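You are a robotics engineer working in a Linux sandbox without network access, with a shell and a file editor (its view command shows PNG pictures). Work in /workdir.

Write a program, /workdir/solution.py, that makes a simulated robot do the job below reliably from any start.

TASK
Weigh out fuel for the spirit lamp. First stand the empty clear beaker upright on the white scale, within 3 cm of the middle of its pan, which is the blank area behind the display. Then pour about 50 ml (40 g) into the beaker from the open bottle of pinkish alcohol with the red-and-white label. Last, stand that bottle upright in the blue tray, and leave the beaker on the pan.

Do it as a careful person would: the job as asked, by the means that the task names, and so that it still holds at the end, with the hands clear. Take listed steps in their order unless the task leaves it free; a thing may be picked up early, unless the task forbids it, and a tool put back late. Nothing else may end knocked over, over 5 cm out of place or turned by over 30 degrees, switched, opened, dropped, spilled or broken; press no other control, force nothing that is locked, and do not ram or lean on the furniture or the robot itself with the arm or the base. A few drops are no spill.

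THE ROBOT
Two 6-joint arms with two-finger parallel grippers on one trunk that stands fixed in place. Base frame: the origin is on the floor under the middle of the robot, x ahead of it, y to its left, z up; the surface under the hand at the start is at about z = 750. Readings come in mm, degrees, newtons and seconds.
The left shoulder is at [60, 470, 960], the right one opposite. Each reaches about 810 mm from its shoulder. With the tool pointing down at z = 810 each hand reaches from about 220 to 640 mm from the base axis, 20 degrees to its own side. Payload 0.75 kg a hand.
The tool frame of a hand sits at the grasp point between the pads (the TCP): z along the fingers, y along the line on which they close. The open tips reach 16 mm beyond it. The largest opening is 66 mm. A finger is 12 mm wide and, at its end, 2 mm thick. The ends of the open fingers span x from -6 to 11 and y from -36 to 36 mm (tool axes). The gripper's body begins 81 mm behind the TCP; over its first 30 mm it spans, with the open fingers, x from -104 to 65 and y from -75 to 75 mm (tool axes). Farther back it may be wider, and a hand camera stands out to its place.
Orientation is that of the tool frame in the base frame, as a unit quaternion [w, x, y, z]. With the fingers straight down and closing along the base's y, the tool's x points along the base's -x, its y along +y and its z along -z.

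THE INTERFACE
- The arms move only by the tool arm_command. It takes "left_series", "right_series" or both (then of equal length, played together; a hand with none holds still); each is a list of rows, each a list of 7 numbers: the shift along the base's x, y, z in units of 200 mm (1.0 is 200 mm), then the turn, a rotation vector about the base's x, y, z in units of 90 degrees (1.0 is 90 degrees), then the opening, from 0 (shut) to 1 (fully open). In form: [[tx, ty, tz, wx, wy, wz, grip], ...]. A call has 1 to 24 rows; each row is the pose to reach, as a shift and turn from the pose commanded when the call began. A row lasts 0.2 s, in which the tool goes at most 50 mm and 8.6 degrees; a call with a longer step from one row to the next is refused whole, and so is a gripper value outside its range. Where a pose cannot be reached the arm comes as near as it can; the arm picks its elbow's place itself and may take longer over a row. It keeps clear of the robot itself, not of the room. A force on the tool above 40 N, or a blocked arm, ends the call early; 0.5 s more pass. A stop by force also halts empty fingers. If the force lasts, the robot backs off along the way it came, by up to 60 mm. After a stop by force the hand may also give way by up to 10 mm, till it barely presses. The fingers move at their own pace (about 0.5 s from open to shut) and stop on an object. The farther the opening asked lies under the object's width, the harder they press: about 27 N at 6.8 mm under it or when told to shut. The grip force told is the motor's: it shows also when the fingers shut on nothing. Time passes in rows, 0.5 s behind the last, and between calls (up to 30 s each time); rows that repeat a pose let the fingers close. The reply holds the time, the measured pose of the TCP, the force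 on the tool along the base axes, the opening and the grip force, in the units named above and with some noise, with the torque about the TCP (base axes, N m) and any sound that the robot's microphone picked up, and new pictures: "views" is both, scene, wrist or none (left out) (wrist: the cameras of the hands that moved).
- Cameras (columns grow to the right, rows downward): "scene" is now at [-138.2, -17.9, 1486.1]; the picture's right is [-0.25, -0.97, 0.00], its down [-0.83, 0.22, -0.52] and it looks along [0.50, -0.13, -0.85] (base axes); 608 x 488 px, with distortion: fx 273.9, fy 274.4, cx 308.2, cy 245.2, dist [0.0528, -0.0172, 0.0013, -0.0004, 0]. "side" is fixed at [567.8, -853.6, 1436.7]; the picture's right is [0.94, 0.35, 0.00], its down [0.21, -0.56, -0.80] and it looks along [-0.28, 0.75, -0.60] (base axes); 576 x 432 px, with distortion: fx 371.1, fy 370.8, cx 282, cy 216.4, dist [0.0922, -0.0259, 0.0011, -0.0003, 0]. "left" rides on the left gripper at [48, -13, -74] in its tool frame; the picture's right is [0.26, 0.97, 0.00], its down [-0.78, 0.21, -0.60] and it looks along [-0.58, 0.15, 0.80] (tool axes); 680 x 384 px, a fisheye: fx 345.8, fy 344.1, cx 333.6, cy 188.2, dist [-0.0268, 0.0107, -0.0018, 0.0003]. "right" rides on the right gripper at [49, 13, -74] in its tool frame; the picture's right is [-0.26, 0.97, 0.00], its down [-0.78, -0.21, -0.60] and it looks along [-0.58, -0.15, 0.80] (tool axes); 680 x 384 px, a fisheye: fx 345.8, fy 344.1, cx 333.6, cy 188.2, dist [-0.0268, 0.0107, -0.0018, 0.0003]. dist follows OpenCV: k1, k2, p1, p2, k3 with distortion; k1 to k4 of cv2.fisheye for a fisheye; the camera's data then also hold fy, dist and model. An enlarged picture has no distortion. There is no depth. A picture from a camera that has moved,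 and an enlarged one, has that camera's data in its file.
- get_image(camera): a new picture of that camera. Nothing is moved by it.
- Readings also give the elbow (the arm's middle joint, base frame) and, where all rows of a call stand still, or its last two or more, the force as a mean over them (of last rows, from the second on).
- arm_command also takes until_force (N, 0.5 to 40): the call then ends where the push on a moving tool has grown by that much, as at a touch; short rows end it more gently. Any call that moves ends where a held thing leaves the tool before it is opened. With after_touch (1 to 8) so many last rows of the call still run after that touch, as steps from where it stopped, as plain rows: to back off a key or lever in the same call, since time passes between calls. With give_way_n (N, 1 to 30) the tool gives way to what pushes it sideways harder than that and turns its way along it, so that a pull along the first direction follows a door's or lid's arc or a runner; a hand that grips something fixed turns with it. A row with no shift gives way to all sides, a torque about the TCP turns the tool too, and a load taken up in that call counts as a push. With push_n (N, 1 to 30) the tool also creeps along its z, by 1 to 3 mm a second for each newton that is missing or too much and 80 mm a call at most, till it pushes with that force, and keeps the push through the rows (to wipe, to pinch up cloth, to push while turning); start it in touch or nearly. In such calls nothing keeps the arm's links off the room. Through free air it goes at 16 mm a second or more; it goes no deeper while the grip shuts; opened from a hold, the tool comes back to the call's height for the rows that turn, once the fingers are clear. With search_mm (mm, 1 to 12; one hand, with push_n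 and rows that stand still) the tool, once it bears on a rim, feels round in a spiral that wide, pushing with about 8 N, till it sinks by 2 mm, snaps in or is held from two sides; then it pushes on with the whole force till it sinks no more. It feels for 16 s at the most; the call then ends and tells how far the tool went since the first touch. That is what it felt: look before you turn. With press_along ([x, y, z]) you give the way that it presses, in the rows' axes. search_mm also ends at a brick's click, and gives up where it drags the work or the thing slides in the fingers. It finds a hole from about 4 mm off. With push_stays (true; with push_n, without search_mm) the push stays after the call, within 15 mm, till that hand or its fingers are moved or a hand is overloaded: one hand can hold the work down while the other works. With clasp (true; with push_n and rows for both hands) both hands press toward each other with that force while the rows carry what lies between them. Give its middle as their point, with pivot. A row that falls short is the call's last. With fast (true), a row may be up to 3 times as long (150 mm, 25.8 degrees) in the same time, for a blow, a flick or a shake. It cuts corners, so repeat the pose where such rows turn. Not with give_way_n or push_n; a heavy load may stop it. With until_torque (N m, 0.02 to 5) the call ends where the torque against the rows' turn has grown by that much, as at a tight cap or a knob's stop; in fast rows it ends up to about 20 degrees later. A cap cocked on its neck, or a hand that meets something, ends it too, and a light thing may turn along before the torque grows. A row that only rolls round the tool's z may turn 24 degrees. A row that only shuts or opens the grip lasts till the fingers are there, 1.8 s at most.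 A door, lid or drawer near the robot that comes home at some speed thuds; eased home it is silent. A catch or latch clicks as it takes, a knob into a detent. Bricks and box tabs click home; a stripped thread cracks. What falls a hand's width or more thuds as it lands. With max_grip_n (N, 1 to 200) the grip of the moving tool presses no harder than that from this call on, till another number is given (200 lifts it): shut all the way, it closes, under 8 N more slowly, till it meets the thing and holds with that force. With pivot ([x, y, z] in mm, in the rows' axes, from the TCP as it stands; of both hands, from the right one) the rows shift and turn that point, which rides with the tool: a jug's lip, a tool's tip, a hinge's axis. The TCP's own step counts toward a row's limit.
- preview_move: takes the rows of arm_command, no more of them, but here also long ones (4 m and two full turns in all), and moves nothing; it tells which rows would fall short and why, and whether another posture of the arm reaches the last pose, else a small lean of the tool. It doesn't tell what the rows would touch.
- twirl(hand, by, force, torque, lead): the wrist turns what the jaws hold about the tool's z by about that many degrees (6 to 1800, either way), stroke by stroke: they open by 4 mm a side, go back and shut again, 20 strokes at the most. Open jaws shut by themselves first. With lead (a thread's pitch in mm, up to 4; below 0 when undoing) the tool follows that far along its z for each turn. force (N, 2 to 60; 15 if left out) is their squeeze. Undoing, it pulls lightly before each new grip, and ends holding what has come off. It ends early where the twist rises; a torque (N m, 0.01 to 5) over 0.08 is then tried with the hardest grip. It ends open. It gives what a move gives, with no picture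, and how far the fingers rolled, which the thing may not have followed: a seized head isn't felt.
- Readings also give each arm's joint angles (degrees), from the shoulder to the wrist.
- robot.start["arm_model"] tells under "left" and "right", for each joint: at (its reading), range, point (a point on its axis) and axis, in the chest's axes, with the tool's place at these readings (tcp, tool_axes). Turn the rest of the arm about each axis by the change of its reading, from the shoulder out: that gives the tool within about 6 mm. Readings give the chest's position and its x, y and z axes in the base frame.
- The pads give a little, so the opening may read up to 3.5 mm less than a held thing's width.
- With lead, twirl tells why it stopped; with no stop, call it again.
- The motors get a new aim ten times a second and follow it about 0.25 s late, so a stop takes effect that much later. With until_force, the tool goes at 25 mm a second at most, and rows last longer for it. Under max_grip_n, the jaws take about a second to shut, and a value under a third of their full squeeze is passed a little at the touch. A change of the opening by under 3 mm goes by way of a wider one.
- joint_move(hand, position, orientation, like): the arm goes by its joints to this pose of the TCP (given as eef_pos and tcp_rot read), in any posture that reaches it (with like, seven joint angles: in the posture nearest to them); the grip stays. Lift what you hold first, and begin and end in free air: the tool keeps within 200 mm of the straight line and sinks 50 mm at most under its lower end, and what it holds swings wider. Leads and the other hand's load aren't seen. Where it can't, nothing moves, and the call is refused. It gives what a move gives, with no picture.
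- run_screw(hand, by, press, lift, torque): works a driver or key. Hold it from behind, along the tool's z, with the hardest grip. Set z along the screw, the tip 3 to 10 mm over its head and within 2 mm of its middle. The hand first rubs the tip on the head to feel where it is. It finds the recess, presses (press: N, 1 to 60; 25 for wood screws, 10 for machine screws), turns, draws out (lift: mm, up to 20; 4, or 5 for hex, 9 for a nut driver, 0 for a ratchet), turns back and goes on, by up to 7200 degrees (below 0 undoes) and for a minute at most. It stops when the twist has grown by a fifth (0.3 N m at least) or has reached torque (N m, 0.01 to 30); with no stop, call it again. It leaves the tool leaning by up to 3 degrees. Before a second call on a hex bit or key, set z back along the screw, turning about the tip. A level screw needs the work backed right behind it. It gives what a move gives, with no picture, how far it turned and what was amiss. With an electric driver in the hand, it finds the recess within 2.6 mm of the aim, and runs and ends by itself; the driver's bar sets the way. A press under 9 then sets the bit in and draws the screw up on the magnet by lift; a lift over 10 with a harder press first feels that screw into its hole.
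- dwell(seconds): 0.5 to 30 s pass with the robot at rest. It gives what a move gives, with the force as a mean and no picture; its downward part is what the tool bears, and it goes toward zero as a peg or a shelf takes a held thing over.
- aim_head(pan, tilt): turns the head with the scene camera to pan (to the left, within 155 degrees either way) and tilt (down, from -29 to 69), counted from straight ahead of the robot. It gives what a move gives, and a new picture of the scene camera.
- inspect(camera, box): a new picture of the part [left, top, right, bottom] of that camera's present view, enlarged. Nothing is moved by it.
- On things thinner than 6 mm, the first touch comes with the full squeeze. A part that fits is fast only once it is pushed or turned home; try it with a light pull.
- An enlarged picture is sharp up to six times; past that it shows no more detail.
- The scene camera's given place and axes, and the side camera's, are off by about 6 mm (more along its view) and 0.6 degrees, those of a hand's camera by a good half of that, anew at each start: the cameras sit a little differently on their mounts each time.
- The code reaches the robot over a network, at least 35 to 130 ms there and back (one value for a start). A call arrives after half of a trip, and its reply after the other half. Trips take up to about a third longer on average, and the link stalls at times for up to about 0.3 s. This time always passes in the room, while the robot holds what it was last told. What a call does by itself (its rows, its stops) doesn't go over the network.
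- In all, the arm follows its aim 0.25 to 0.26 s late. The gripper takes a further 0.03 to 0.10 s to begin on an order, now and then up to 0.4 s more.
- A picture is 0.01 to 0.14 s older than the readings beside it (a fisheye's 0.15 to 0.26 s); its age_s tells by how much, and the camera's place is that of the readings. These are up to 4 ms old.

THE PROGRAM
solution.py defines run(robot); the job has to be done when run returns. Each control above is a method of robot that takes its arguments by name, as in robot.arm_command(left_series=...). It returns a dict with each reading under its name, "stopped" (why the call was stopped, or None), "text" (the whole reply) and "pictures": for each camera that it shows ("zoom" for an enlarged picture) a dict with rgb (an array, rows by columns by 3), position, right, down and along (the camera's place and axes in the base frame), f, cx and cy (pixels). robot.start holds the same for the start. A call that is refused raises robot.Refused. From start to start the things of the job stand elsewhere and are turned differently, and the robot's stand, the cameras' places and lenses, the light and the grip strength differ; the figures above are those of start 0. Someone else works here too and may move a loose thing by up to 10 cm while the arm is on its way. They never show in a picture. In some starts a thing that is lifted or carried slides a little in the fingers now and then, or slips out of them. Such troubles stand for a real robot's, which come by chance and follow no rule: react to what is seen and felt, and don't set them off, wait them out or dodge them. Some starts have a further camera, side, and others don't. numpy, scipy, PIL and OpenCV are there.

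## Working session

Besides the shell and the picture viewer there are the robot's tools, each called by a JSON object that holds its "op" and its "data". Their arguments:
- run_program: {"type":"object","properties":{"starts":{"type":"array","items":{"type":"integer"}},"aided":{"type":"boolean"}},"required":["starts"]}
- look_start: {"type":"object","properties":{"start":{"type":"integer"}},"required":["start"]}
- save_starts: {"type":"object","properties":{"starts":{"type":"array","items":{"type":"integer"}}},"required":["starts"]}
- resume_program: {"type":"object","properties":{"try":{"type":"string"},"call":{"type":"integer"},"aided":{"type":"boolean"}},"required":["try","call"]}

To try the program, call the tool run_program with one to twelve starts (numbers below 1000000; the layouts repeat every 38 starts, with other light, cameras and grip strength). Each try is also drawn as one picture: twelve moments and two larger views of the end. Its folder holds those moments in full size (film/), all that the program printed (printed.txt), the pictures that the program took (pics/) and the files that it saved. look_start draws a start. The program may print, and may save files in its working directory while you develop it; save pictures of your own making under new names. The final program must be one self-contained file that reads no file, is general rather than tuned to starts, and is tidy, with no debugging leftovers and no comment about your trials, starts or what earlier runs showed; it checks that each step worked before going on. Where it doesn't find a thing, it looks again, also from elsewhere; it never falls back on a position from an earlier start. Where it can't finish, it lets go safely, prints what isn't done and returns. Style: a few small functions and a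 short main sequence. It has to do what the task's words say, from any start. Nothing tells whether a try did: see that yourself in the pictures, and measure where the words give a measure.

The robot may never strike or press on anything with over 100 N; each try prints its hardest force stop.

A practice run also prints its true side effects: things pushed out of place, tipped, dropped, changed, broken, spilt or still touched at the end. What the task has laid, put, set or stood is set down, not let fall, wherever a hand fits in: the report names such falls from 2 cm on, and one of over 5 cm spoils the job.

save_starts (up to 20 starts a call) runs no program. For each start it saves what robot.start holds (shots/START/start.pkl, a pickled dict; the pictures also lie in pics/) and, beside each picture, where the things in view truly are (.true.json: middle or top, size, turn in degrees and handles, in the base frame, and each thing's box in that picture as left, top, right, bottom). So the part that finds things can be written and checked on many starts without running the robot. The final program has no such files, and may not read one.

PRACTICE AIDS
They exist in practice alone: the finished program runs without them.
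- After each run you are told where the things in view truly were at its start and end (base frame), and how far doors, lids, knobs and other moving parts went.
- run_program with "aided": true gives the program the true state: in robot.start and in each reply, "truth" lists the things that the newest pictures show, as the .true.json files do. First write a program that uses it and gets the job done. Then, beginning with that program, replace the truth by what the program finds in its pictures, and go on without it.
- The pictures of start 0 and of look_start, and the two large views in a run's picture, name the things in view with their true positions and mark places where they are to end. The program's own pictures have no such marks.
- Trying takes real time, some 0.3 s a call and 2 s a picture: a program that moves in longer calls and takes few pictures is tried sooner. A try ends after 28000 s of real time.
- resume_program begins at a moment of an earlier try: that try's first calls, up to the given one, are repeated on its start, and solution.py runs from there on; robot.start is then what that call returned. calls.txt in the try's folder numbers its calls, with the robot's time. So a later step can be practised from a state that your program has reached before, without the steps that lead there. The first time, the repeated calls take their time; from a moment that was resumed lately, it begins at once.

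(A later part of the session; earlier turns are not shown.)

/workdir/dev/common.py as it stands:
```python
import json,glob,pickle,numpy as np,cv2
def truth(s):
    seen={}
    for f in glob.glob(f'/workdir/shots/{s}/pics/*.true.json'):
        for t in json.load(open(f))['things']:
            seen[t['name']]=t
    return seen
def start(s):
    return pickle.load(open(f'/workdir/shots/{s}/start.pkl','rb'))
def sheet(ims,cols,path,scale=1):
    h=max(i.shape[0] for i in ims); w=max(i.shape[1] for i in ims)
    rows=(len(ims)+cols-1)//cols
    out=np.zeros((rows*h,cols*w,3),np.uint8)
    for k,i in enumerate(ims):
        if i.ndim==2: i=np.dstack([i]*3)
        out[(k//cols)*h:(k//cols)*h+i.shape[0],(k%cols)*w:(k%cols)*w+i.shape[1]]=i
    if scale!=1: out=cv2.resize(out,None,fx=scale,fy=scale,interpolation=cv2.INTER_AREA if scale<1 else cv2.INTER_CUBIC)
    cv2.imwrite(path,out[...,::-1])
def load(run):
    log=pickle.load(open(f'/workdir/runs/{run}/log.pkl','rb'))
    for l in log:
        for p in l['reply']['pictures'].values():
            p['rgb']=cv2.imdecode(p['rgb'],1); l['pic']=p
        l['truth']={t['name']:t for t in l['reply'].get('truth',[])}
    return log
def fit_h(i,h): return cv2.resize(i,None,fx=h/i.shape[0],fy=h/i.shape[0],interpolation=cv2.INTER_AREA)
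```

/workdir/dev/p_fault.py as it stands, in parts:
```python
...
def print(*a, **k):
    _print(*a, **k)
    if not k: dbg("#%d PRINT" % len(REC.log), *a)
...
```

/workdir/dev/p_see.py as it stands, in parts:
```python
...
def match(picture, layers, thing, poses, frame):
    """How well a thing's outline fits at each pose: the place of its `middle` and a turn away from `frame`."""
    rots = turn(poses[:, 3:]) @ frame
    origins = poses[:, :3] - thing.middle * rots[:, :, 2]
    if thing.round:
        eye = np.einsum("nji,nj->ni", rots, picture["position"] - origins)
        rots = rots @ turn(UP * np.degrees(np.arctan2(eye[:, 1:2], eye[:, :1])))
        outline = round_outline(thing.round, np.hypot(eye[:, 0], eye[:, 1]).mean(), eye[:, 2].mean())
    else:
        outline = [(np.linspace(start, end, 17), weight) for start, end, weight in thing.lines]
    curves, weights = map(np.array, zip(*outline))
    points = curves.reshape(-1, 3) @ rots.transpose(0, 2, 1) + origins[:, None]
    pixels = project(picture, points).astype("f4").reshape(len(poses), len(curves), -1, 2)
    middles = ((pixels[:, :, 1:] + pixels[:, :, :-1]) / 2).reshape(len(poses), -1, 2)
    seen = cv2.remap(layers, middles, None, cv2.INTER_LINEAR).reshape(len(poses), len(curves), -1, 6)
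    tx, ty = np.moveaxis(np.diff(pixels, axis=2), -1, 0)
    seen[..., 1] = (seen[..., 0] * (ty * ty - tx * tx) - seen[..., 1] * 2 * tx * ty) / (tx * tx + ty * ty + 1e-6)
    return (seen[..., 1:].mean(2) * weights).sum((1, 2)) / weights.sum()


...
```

View /workdir/pics/d25.png

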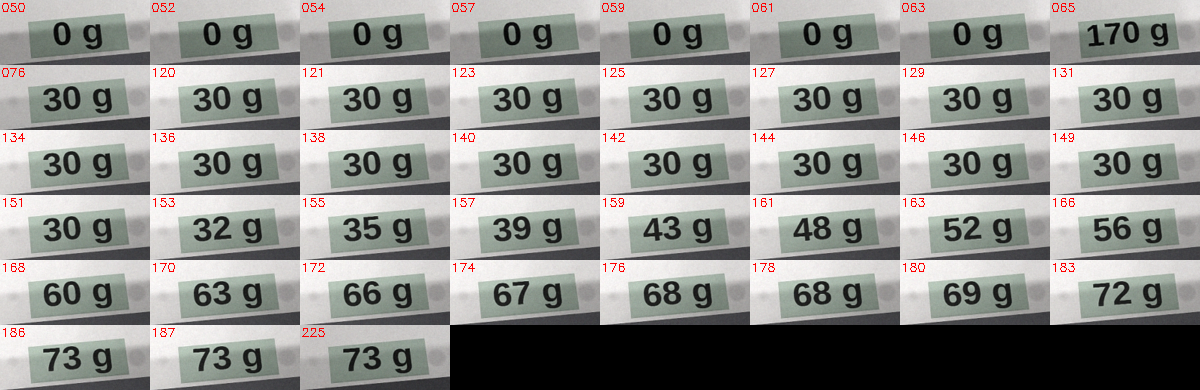

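{"op": "run_program", "data": {"starts": [30,31,32,33,34,35,36,37], "aided": false}}

```text
start 30: the program ran to its end; ended at 217 s after 223 calls; force stops 0; side effects: none; picture: runs/018_start30/film.png
truly, at the start (base frame, mm): water beaker middle [373.0, 129.0, 798.0], turned 144.0 degrees; kitchen scale pan top [418.0, -127.0, 768.0], turned -90.0 degrees; alcohol bottle middle [302.0, -271.0, 829.0], turned -27.0 degrees; finished tray top [443.0, -451.0, 754.0], turned 152.0 degrees; kitchen scale middle [400.0, -127.0, 759.0], turned -90.0 degrees; kitchen scale tare button middle [314.0, -182.0, 769.0], slid to -0.0 (shut 0.0, open 2.0); green mixing bowl middle [580.0, -17.0, 788.0], turned -90.0 degrees; blue job tray middle [443.0, -451.0, 765.0], turned 152.0 degrees
truly, at the end (base frame, mm): water beaker middle [415.0, -124.0, 816.0], turned 107.0 degrees; kitchen scale pan top [418.0, -127.0, 768.0], turned -90.0 degrees; alcohol bottle middle [444.0, -447.0, 833.0], turned -76.0 degrees; finished tray top [443.0, -451.0, 754.0], turned 152.0 degrees; blue job tray middle [443.0, -451.0, 765.0], turned 152.0 degrees; yellow note middle [692.0, -582.0, 1027.0], turned -90.0 degrees; white plastic dish middle [705.0, -564.0, 1067.0], turned -90.0 degrees; black phone middle [713.0, -430.0, 829.0], turned -46.0 degrees; beige note middle [693.0, -697.0, 1012.0], turned -90.0 degrees; grey phone stand middle [708.0, -541.0, 766.0], turned -96.0 degrees; cream note middle [685.0, -778.0, 1012.0], turned -90.0 degrees; kitchen scale tare button middle [314.0, -182.0, 769.0], slid to -0.0 (shut 0.0, open 2.0); bagged cast middle [751.0, -625.0, 796.0], turned 60.0 degrees; yellow study cast middle [787.0, -680.0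, 1074.0], turned -100.0 degrees; tooth case lid middle [700.0, -708.0, 780.0], turned to -0.0 degrees (shut 0.0, open 150.0); mint cast with wax rim middle [582.0, -788.0, 766.0], turned -88.0 degrees
truly, parts that move: kitchen scale tare button slides from 0 (shut) to 2 (open) mm: -0 at the start, -0 to -0 on the way, -0 at the end; articulator upper arm turns from 0 (shut) to 115 (open) degrees: -0 at the start, -0 to -0 on the way, -0 at the end; tooth case lid turns from 0 (shut) to 150 (open) degrees: -0 at the start, -0 to -0 on the way, -0 at the end
Done: 41 g poured.

start 31: the program ran to its end; ended at 196 s after 204 calls; force stops 0; side effects: none; picture: runs/018_start31/film.png
truly, at the start (base frame, mm): water beaker middle [408.0, 306.0, 798.0], turned -136.0 degrees; kitchen scale pan top [418.0, 16.0, 768.0], turned -90.0 degrees; alcohol bottle middle [386.0, -244.0, 829.0], turned 56.0 degrees; finished tray top [616.0, -221.0, 754.0], turned -163.0 degrees; kitchen scale middle [400.0, 16.0, 759.0], turned -90.0 degrees; kitchen scale tare button middle [314.0, -39.0, 769.0], slid to -0.0 (shut 0.0, open 2.0); green mixing bowl middle [580.0, 126.0, 788.0], turned -90.0 degrees; plaster mixing spatula middle [633.0, 7.0, 755.0], turned -28.0 degrees
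truly, at the end (base frame, mm): water beaker middle [424.0, 15.0, 816.0], turned -172.0 degrees; kitchen scale pan top [418.0, 16.0, 768.0], turned -90.0 degrees; alcohol bottle middle [612.0, -218.0, 833.0], turned 65.0 degrees; finished tray top [616.0, -221.0, 754.0], turned -164.0 degrees; yellow note middle [692.0, -532.0, 1027.0], turned -90.0 degrees; white plastic dish middle [705.0, -514.0, 1067.0], turned -90.0 degrees; beige note middle [693.0, -647.0, 1012.0], turned -90.0 degrees; cream note middle [685.0, -728.0, 1012.0], turned -90.0 degrees; black phone middle [713.0, -380.0, 829.0], turned -46.0 degrees; mint cast with wax rim middle [583.0, -737.0, 766.0], turned -88.0 degrees; grey phone stand middle [709.0, -491.0, 766.0], turned -96.0 degrees; tooth case lid middle [700.0, -658.0, 780.0], turned to -0.0 degrees (shut 0.0, open 150.0); tooth case middle [700.0, -658.0, 772.0], turned -86.0 degrees; bagged cast middle [751.0, -575.0, 796.0], turned 60.0 degrees; yellow study cast middle [787.0, -630.0, 1074.0], turned -100.0 degrees; grinding bur middle [665.0, -733.0, 786.0], turned 149.0 degrees
truly, parts that move: kitchen scale tare button slides from 0 (shut) to 2 (open) mm: -0 at the start, -0 to -0 on the way, -0 at the end; articulator upper arm turns from 0 (shut) to 115 (open) degrees: -0 at the start, -0 to -0 on the way, -0 at the end; tooth case lid turns from 0 (shut) to 150 (open) degrees: -0 at the start, -0 to -0 on the way, -0 at the end
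the beaker is not where the left hand expects it
Done: 42 g poured.

start 32: the program ran to its end; ended at 161 s after 174 calls; force stops 0; side effects: none; picture: runs/018_start32/film.png
truly, at the start (base frame, mm): water beaker middle [359.0, 237.0, 798.0], turned -21.0 degrees; kitchen scale pan top [418.0, -41.0, 768.0], turned -90.0 degrees; alcohol bottle middle [375.0, -348.0, 829.0], turned -92.0 degrees; finished tray top [529.0, -368.0, 754.0], turned -28.0 degrees; kitchen scale tare button middle [314.0, -96.0, 769.0], slid to -0.0 (shut 0.0, open 2.0); kitchen scale middle [400.0, -41.0, 759.0], turned -90.0 degrees; blue job tray middle [529.0, -368.0, 765.0], turned -28.0 degrees; green mixing bowl middle [580.0, 69.0, 788.0], turned -90.0 degrees; plaster mixing spatula middle [633.0, -50.0, 755.0], turned -28.0 degrees
truly, at the end (base frame, mm): water beaker middle [417.0, -44.0, 816.0], turned -41.0 degrees; kitchen scale pan top [418.0, -41.0, 768.0], turned -90.0 degrees; alcohol bottle middle [529.0, -365.0, 833.0], turned -100.0 degrees; finished tray top [529.0, -368.0, 754.0], turned -28.0 degrees; yellow note middle [692.0, -582.0, 1027.0], turned -90.0 degrees; white plastic dish middle [705.0, -564.0, 1067.0], turned -90.0 degrees; blue job tray middle [529.0, -368.0, 765.0], turned -28.0 degrees; beige note middle [693.0, -697.0, 1012.0], turned -90.0 degrees; black phone middle [713.0, -430.0, 829.0], turned -46.0 degrees; grey phone stand middle [709.0, -541.0, 766.0], turned -96.0 degrees; cream note middle [685.0, -778.0, 1012.0], turned -90.0 degrees; mint cast with wax rim middle [583.0, -787.0, 766.0], turned -88.0 degrees; bagged cast middle [751.0, -625.0, 796.0], turned 60.0 degrees; tooth case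 lid middle [700.0, -708.0, 780.0], turned to -0.0 degrees (shut 0.0, open 150.0); yellow study cast middle [787.0, -680.0, 1074.0], turned -100.0 degrees; tooth case middle [700.0, -708.0, 772.0], turned -86.0 degrees
truly, parts that move: kitchen scale tare button slides from 0 (shut) to 2 (open) mm: -0 at the start, -0 to -0 on the way, -0 at the end; articulator upper arm turns from 0 (shut) to 115 (open) degrees: -0 at the start, -0 to -0 on the way, -0 at the end; tooth case lid turns from 0 (shut) to 150 (open) degrees: -0 at the start, -0 to -0 on the way, -0 at the end
Done: 40 g poured.

start 33: the program ran to its end; ended at 167 s after 181 calls; force stops 0; side effects: none; picture: runs/018_start33/film.png
truly, at the start (base frame, mm): water beaker middle [375.0, 211.0, 798.0], turned 98.0 degrees; kitchen scale pan top [414.0, 0.0, 768.0], turned -90.0 degrees; alcohol bottle middle [316.0, -321.0, 829.0], turned -16.0 degrees; finished tray top [474.0, -178.0, 754.0], turned -4.0 degrees; blue job tray middle [474.0, -178.0, 765.0], turned -4.0 degrees; kitchen scale middle [396.0, 0.0, 759.0], turned -90.0 degrees; kitchen scale tare button middle [310.0, -55.0, 769.0], slid to -0.0 (shut 0.0, open 2.0); green mixing bowl middle [576.0, 110.0, 788.0], turned -90.0 degrees; plaster mixing spatula middle [629.0, -9.0, 755.0], turned -28.0 degrees; articulator upper arm middle [697.0, 160.0, 804.0], turned to -0.0 degrees (shut 0.0, open 115.0)
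truly, at the end (base frame, mm): water beaker middle [417.0, -2.0, 816.0], turned 81.0 degrees; kitchen scale pan top [414.0, 0.0, 768.0], turned -90.0 degrees; alcohol bottle middle [479.0, -177.0, 833.0], turned -32.0 degrees; finished tray top [474.0, -178.0, 754.0], turned -4.0 degrees; yellow note middle [742.0, -582.0, 1027.0], turned -90.0 degrees; white plastic dish middle [755.0, -564.0, 1067.0], turned -90.0 degrees; beige note middle [743.0, -697.0, 1012.0], turned -90.0 degrees; black phone middle [763.0, -430.0, 829.0], turned -46.0 degrees; cream note middle [735.0, -778.0, 1012.0], turned -90.0 degrees; blue job tray middle [474.0, -178.0, 765.0], turned -4.0 degrees; grey phone stand middle [758.0, -541.0, 766.0], turned -96.0 degrees; mint cast with wax rim middle [632.0, -788.0, 766.0], turned -88.0 degrees
truly, parts that move: kitchen scale tare button slides from 0 (shut) to 2 (open) mm: -0 at the start, -0 to -0 on the way, -0 at the end; articulator upper arm turns from 0 (shut) to 115 (open) degrees: -0 at the start, -0 to -0 on the way, -0 at the end; top bench drawer unit drawer slides from 0 (shut) to 495 (open) mm: 0 at the start, 0 to 0 on the way, 0 at the end; second bench drawer unit drawer slides from 0 (shut) to 495 (open) mm: 0 at the start, 0 to 0 on the way, 0 at the end
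Done: 40 g poured.

start 34: the program ran to its end; ended at 171 s after 188 calls; force stops 0; side effects: none; picture: runs/018_start34/film.png
truly, at the start (base frame, mm): water beaker middle [370.0, 191.0, 798.0], turned 66.0 degrees; kitchen scale pan top [468.0, -28.0, 768.0], turned -90.0 degrees; alcohol bottle middle [479.0, -187.0, 829.0], turned -145.0 degrees; finished tray top [594.0, -308.0, 754.0], turned 90.0 degrees; kitchen scale tare button middle [364.0, -83.0, 769.0], slid to -0.0 (shut 0.0, open 2.0); kitchen scale middle [450.0, -28.0, 759.0], turned -90.0 degrees; blue job tray middle [594.0, -308.0, 765.0], turned 90.0 degrees
truly, at the end (base frame, mm): water beaker middle [471.0, -24.0, 816.0], turned 57.0 degrees; kitchen scale pan top [468.0, -28.0, 768.0], turned -90.0 degrees; alcohol bottle middle [598.0, -309.0, 833.0], turned -141.0 degrees; finished tray top [594.0, -308.0, 754.0], turned 90.0 degrees; yellow note middle [742.0, -532.0, 1027.0], turned -90.0 degrees; white plastic dish middle [755.0, -514.0, 1067.0], turned -90.0 degrees; beige note middle [743.0, -647.0, 1012.0], turned -90.0 degrees; blue job tray middle [594.0, -308.0, 765.0], turned 90.0 degrees; cream note middle [735.0, -728.0, 1012.0], turned -90.0 degrees; mint cast with wax rim middle [633.0, -737.0, 766.0], turned -88.0 degrees; black phone middle [763.0, -380.0, 829.0], turned -46.0 degrees; grinding bur middle [715.0, -733.0, 786.0], turned 149.0 degrees; grey phone stand middle [759.0, -491.0, 766.0], turned -96.0 degrees; grinding bur middle [719.0, -727.0, 781.0], turned 179.0 degrees; tooth case lid middle [750.0, -658.0, 780.0], turned to -0.0 degrees (shut 0.0, open 150.0); grinding bur middle [711.0, -731.0, 789.0], turned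 -70.0 degrees
truly, parts that move: kitchen scale tare button slides from 0 (shut) to 2 (open) mm: -0 at the start, -0 to -0 on the way, -0 at the end; top bench drawer unit drawer slides from 0 (shut) to 495 (open) mm: 0 at the start, 0 to 0 on the way, 0 at the end; articulator upper arm turns from 0 (shut) to 115 (open) degrees: -0 at the start, -0 to -0 on the way, -0 at the end; second bench drawer unit drawer slides from 0 (shut) to 495 (open) mm: 0 at the start, 0 to 0 on the way, 0 at the end; tooth case lid turns from 0 (shut) to 150 (open) degrees: -0 at the start, -0 to -0 on the way, -0 at the end; tooth case lid turns from 0 (shut) to 150 (open) degrees: -0 at the start, -0 to -0 on the way, -0 at the end; tooth case lid turns from 0 (shut) to 150 (open) degrees: -0 at the start, -0 to -0 on the way, -0 at the end
Done: 40 g poured.

start 35: the program ran to its end; ended at 163 s after 187 calls; force stops 0; side effects: none; picture: runs/018_start35/film.png
truly, at the start (base frame, mm): water beaker middle [293.0, 180.0, 798.0], turned -125.0 degrees; kitchen scale pan top [418.0, -39.0, 768.0], turned -90.0 degrees; alcohol bottle middle [266.0, -325.0, 829.0], turned 88.0 degrees; finished tray top [472.0, -380.0, 754.0], turned 128.0 degrees; kitchen scale tare button middle [314.0, -94.0, 769.0], slid to -0.0 (shut 0.0, open 2.0); kitchen scale middle [400.0, -39.0, 759.0], turned -90.0 degrees; green mixing bowl middle [580.0, 71.0, 788.0], turned -90.0 degrees; blue job tray middle [472.0, -380.0, 765.0], turned 128.0 degrees
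truly, at the end (base frame, mm): water beaker middle [417.0, -41.0, 816.0], turned -127.0 degrees; kitchen scale pan top [418.0, -39.0, 768.0], turned -90.0 degrees; alcohol bottle middle [472.0, -377.0, 833.0], turned 39.0 degrees; finished tray top [472.0, -380.0, 754.0], turned 128.0 degrees; yellow note middle [692.0, -532.0, 1027.0], turned -90.0 degrees; blue job tray middle [472.0, -380.0, 765.0], turned 128.0 degrees; white plastic dish middle [705.0, -514.0, 1067.0], turned -90.0 degrees; beige note middle [693.0, -647.0, 1012.0], turned -90.0 degrees; cream note middle [685.0, -728.0, 1012.0], turned -90.0 degrees; black phone middle [713.0, -380.0, 829.0], turned -46.0 degrees; mint cast with wax rim middle [582.0, -738.0, 766.0], turned -88.0 degrees; grey phone stand middle [708.0, -491.0, 766.0], turned -96.0 degrees; yellow study cast middle [787.0, -630.0, 1074.0], turned -100.0 degrees; tooth case lid middle [700.0, -658.0, 780.0], turned to -0.0 degrees (shut 0.0, open 150.0); tooth case middle [700.0, -658.0, 772.0], turned -86.0 degrees; grinding bur middle [665.0, -733.0, 786.0], turned 149.0 degrees
truly, parts that move: kitchen scale tare button slides from 0 (shut) to 2 (open) mm: -0 at the start, -0 to -0 on the way, -0 at the end; top bench drawer unit drawer slides from 0 (shut) to 495 (open) mm: 0 at the start, 0 to 0 on the way, 0 at the end; second bench drawer unit drawer slides from 0 (shut) to 495 (open) mm: 0 at the start, 0 to 0 on the way, 0 at the end; articulator upper arm turns from 0 (shut) to 115 (open) degrees: -0 at the start, -0 to -0 on the way, -0 at the end; tooth case lid turns from 0 (shut) to 150 (open) degrees: -0 at the start, -0 to -0 on the way, -0 at the end
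Done: 39 g poured.

start 36: the program ran to its end; ended at 199 s after 212 calls; force stops 0; side effects: none; picture: runs/018_start36/film.png
truly, at the start (base frame, mm): water beaker middle [388.0, 91.0, 798.0], turned -155.0 degrees; kitchen scale pan top [418.0, -112.0, 768.0], turned -90.0 degrees; alcohol bottle middle [359.0, -324.0, 829.0], turned -64.0 degrees; finished tray top [530.0, -453.0, 754.0], turned -67.0 degrees; kitchen scale tare button middle [314.0, -167.0, 769.0], slid to -0.0 (shut 0.0, open 2.0); kitchen scale middle [400.0, -112.0, 759.0], turned -90.0 degrees; blue job tray middle [530.0, -453.0, 765.0], turned -67.0 degrees; green mixing bowl middle [580.0, -2.0, 788.0], turned -90.0 degrees; white plastic dish middle [705.0, -564.0, 1067.0], turned -90.0 degrees; yellow note middle [692.0, -582.0, 1027.0], turned -90.0 degrees; black phone middle [713.0, -430.0, 829.0], turned -46.0 degrees; plaster mixing spatula middle [633.0, -121.0, 755.0], turned -28.0 degrees
truly, at the end (base frame, mm): water beaker middle [417.0, -110.0, 816.0], turned 173.0 degrees; kitchen scale pan top [418.0, -112.0, 768.0], turned -90.0 degrees; alcohol bottle middle [526.0, -446.0, 833.0], turned -87.0 degrees; finished tray top [530.0, -453.0, 754.0], turned -67.0 degrees; blue job tray middle [530.0, -453.0, 765.0], turned -67.0 degrees; yellow note middle [692.0, -582.0, 1027.0], turned -90.0 degrees; white plastic dish middle [705.0, -564.0, 1067.0], turned -90.0 degrees; beige note middle [693.0, -697.0, 1012.0], turned -90.0 degrees; black phone middle [713.0, -430.0, 829.0], turned -46.0 degrees; grey phone stand middle [709.0, -541.0, 766.0], turned -96.0 degrees; cream note middle [685.0, -778.0, 1012.0], turned -90.0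 degrees; bagged cast middle [751.0, -625.0, 796.0], turned 60.0 degrees; mint cast with wax rim middle [583.0, -787.0, 766.0], turned -88.0 degrees; tooth case lid middle [700.0, -708.0, 780.0], turned to -0.0 degrees (shut 0.0, open 150.0); yellow study cast middle [787.0, -680.0, 1074.0], turned -100.0 degrees; tooth case middle [700.0, -708.0, 772.0], turned -86.0 degrees
truly, parts that move: kitchen scale tare button slides from 0 (shut) to 2 (open) mm: -0 at the start, -0 to -0 on the way, -0 at the end; top bench drawer unit drawer slides from 0 (shut) to 495 (open) mm: 0 at the start, 0 to 0 on the way, 0 at the end; articulator upper arm turns from 0 (shut) to 115 (open) degrees: -0 at the start, -0 to -0 on the way, -0 at the end; tooth case lid turns from 0 (shut) to 150 (open) degrees: -0 at the start, -0 to -0 on the way, -0 at the end; tooth case lid turns from 0 (shut) to 150 (open) degrees: -0 at the start, -0 to -0 on the way, -0 at the end; tooth case lid turns from 0 (shut) to 150 (open) degrees: -0 at the start, -0 to -0 on the way, -0 at the end
Done: 40 g poured.

start 37: the program ran to its end; ended at 230 s after 229 calls; force stops 0; side effects: mixing bowl was pushed out of place; picture: runs/018_start37/film.png
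truly, at the start (base frame, mm): water beaker middle [504.0, 198.0, 798.0], turned 33.0 degrees; kitchen scale pan top [430.0, -50.0, 768.0], turned -90.0 degrees; alcohol bottle middle [345.0, -210.0, 829.0], turned -148.0 degrees; finished tray top [505.0, -241.0, 754.0], turned 25.0 degrees; kitchen scale tare button middle [326.0, -105.0, 769.0], slid to -0.0 (shut 0.0, open 2.0); kitchen scale middle [412.0, -50.0, 759.0], turned -90.0 degrees; blue job tray middle [505.0, -241.0, 765.0], turned 25.0 degrees; green mixing bowl middle [592.0, 60.0, 788.0], turned -90.0 degrees; plaster mixing spatula middle [645.0, -59.0, 755.0], turned -28.0 degrees
truly, at the end (base frame, mm): water beaker middle [432.0, -51.0, 816.0], turned 83.0 degrees; kitchen scale pan top [430.0, -50.0, 768.0], turned -90.0 degrees; alcohol bottle middle [505.0, -239.0, 833.0], turned -140.0 degrees; finished tray top [505.0, -241.0, 754.0], turned 25.0 degrees; yellow note middle [742.0, -632.0, 1027.0], turned -90.0 degrees; white plastic dish middle [755.0, -614.0, 1067.0], turned -90.0 degrees; blue job tray middle [505.0, -241.0, 765.0], turned 25.0 degrees; black phone middle [763.0, -480.0, 829.0], turned -46.0 degrees; beige note middle [743.0, -747.0, 1012.0], turned -90.0 degrees; grey phone stand middle [759.0, -591.0, 766.0], turned -96.0 degrees; cream note middle [735.0, -828.0, 1012.0], turned -90.0 degrees
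truly, parts that move: kitchen scale tare button slides from 0 (shut) to 2 (open) mm: -0 at the start, -0 to -0 on the way, -0 at the end; articulator upper arm turns from 0 (shut) to 115 (open) degrees: -0 at the start, -0 to -0 on the way, -0 at the end; top bench drawer unit drawer slides from 0 (shut) to 495 (open) mm: 0 at the start, 0 to 0 on the way, 0 at the end; second bench drawer unit drawer slides from 0 (shut) to 495 (open) mm: 0 at the start, 0 to 0 on the way, 0 at the end
the beaker is not where the left hand expects it
Done: 38 g poured.
```

```bash
cd /workdir; ls runs/018_start37/film; grep -vE "inspect" runs/018_start37/calls.txt | head -75 | cut -c1-40 | paste - - - - -; cd dev; python3 - <<'E'
from common import *
import glob
F=sorted(glob.glob('/workdir/runs/018_start37/film/*.png'))[:8]
ims=[]
for f in F:
    im=cv2.imread(f)[...,::-1]; h,w=im.shape[:2]
    c=cv2.resize(im[int(.22*h):int(.68*h),int(.12*w):int(.68*w)],(510,336),interpolation=cv2.INTER_CUBIC).copy(); cv2.putText(c,f.split('/')[-1],(4,18),0,.6,(255,255,0),2); ims.append(c)
sheet(ims[:6],3,'/workdir/pics/f37.png')
E
```

```text
00_0s.png
01_21s.png
02_39s.png
03_50s.png
04_67s.png
05_83s.png
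06_101s.png
07_124s.png
08_149s.png
09_166s.png
10_195s.png
11_230s.png
1 3.1 s joint_move	2 5.0 s joint_move	3 6.2 s aim_head	11 14.8 s arm_command	12 16.3 s arm_command
13 16.4 s get_image	14 18.3 s arm_command	15 18.4 s get_image	16 19.0 s get_image	17 20.9 s arm_command
18 23.4 s arm_command	19 24.5 s arm_command	20 26.0 s joint_move	25 30.9 s arm_command	26 32.4 s arm_command
27 32.5 s get_image	28 34.3 s arm_command	29 34.5 s get_image	30 36.9 s arm_command	31 37.1 s get_image
32 38.6 s arm_command	33 41.6 s arm_command	34 41.7 s get_image	35 44.0 s arm_command	36 44.1 s get_image
37 47.4 s arm_command	39 48.5 s get_image	40 50.0 s arm_command	42 51.2 s arm_command	44 52.2 s arm_command
46 53.1 s arm_command	48 54.1 s arm_command	50 55.2 s arm_command	52 56.2 s arm_command	54 57.1 s arm_command
56 58.8 s arm_command	57 61.2 s arm_command	58 62.5 s arm_command	59 64.6 s joint_move	64 71.0 s arm_command
65 72.2 s arm_command	66 72.4 s get_image	67 74.5 s arm_command	68 75.4 s arm_command	69 75.5 s get_image
70 77.7 s arm_command	71 77.9 s get_image	72 79.5 s arm_command	73 82.7 s arm_command	74 82.8 s get_image
75 85.0 s arm_command	76 85.2 s get_image	77 86.8 s arm_command	79 87.9 s get_image	80 89.3 s arm_command
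82 90.5 s arm_command	84 91.5 s arm_command	86 92.5 s arm_command	88 93.5 s arm_command	90 94.5 s arm_command
92 95.6 s arm_command	94 96.5 s arm_command	96 98.2 s arm_command	97 100.6 s arm_command	98 101.9 s arm_command
99 103.7 s joint_move	109 115.8 s joint_move	111 117.4 s preview_move	112 117.6 s preview_move	113 120.8 s arm_command
115 124.2 s arm_command	116 124.3 s get_image	117 127.3 s arm_command	118 127.4 s get_image	119 130.3 s arm_command
```

View /workdir/pics/f37.png

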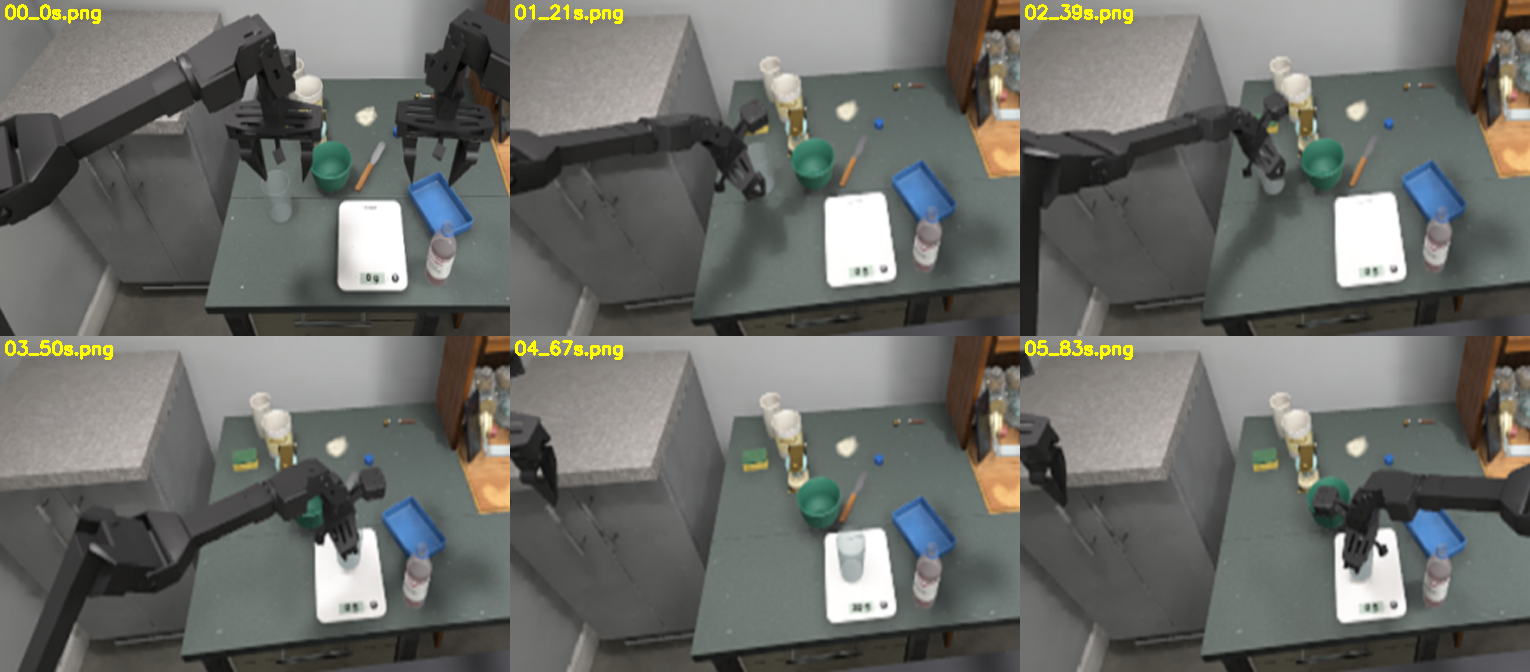

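```bash
cd /workdir/dev; ls ../runs/018_start37/pics/*.png | xargs -n1 basename | head -50 | tr '\n' ' '; python3 - <<'E'
from common import *
import glob
P=sorted(glob.glob('/workdir/runs/018_start37/pics/*.png'))
L=[f for f in P if f.endswith('_left.png') and not f.split('/')[-1].startswith('000')]
pick=[L[-3],L[-2],P[P.index(L[-1])-1],L[-1]]
print([f.split('/')[-1] for f in pick])
ims=[]
for f in pick:
    im=fit_h(cv2.imread(f)[...,::-1],340).copy(); cv2.putText(im,f.split('/')[-1],(4,18),0,.6,(255,255,0),2); ims.append(im)
sheet(ims,2,'/workdir/pics/h37.png')
for f in L[-3:]: print(f.split('/')[-1],np.round(json.load(open(f[:-3]+'json'))['position']))
t=[t for t in truth(0).values() if 'bowl' in t['name'] or 'articulator' in t['name']]
print([(x['name'],x.get('centre'),x.get('size')) for x in t])
E
```

```text
000_left.png 000_right.png 000_scene.png 000_side.png 003_scene.png 004_zoom.png 005_zoom.png 006_zoom.png 007_zoom.png 008_zoom.png 009_zoom.png 010_zoom.png 014_left.png 016_left.png 017_left.png 024_zoom.png 025_zoom.png 026_zoom.png 027_zoom.png 031_left.png 033_left.png 035_left.png 039_left.png 042_left.png 044_zoom.png 045_left.png 048_zoom.png 050_zoom.png 052_zoom.png 054_zoom.png 056_zoom.png 059_zoom.png 061_zoom.png 063_zoom.png 069_zoom.png 070_zoom.png 071_zoom.png 072_zoom.png 077_right.png 080_right.png 083_right.png 086_right.png 089_right.png 091_zoom.png 092_right.png 095_zoom.png 097_zoom.png 099_zoom.png 101_zoom.png 104_zoom.png ['039_left.png', '042_left.png', '044_zoom.png', '045_left.png']
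039_left.png [511. 238. 881.]
042_left.png [509. 239. 924.]
045_left.png [366.  18. 943.]
[('green mixing bowl', [580.0, 108.0, 788.0], [120.0, 117.0, 76.0])]xargs: basename: terminated by signal 13
```

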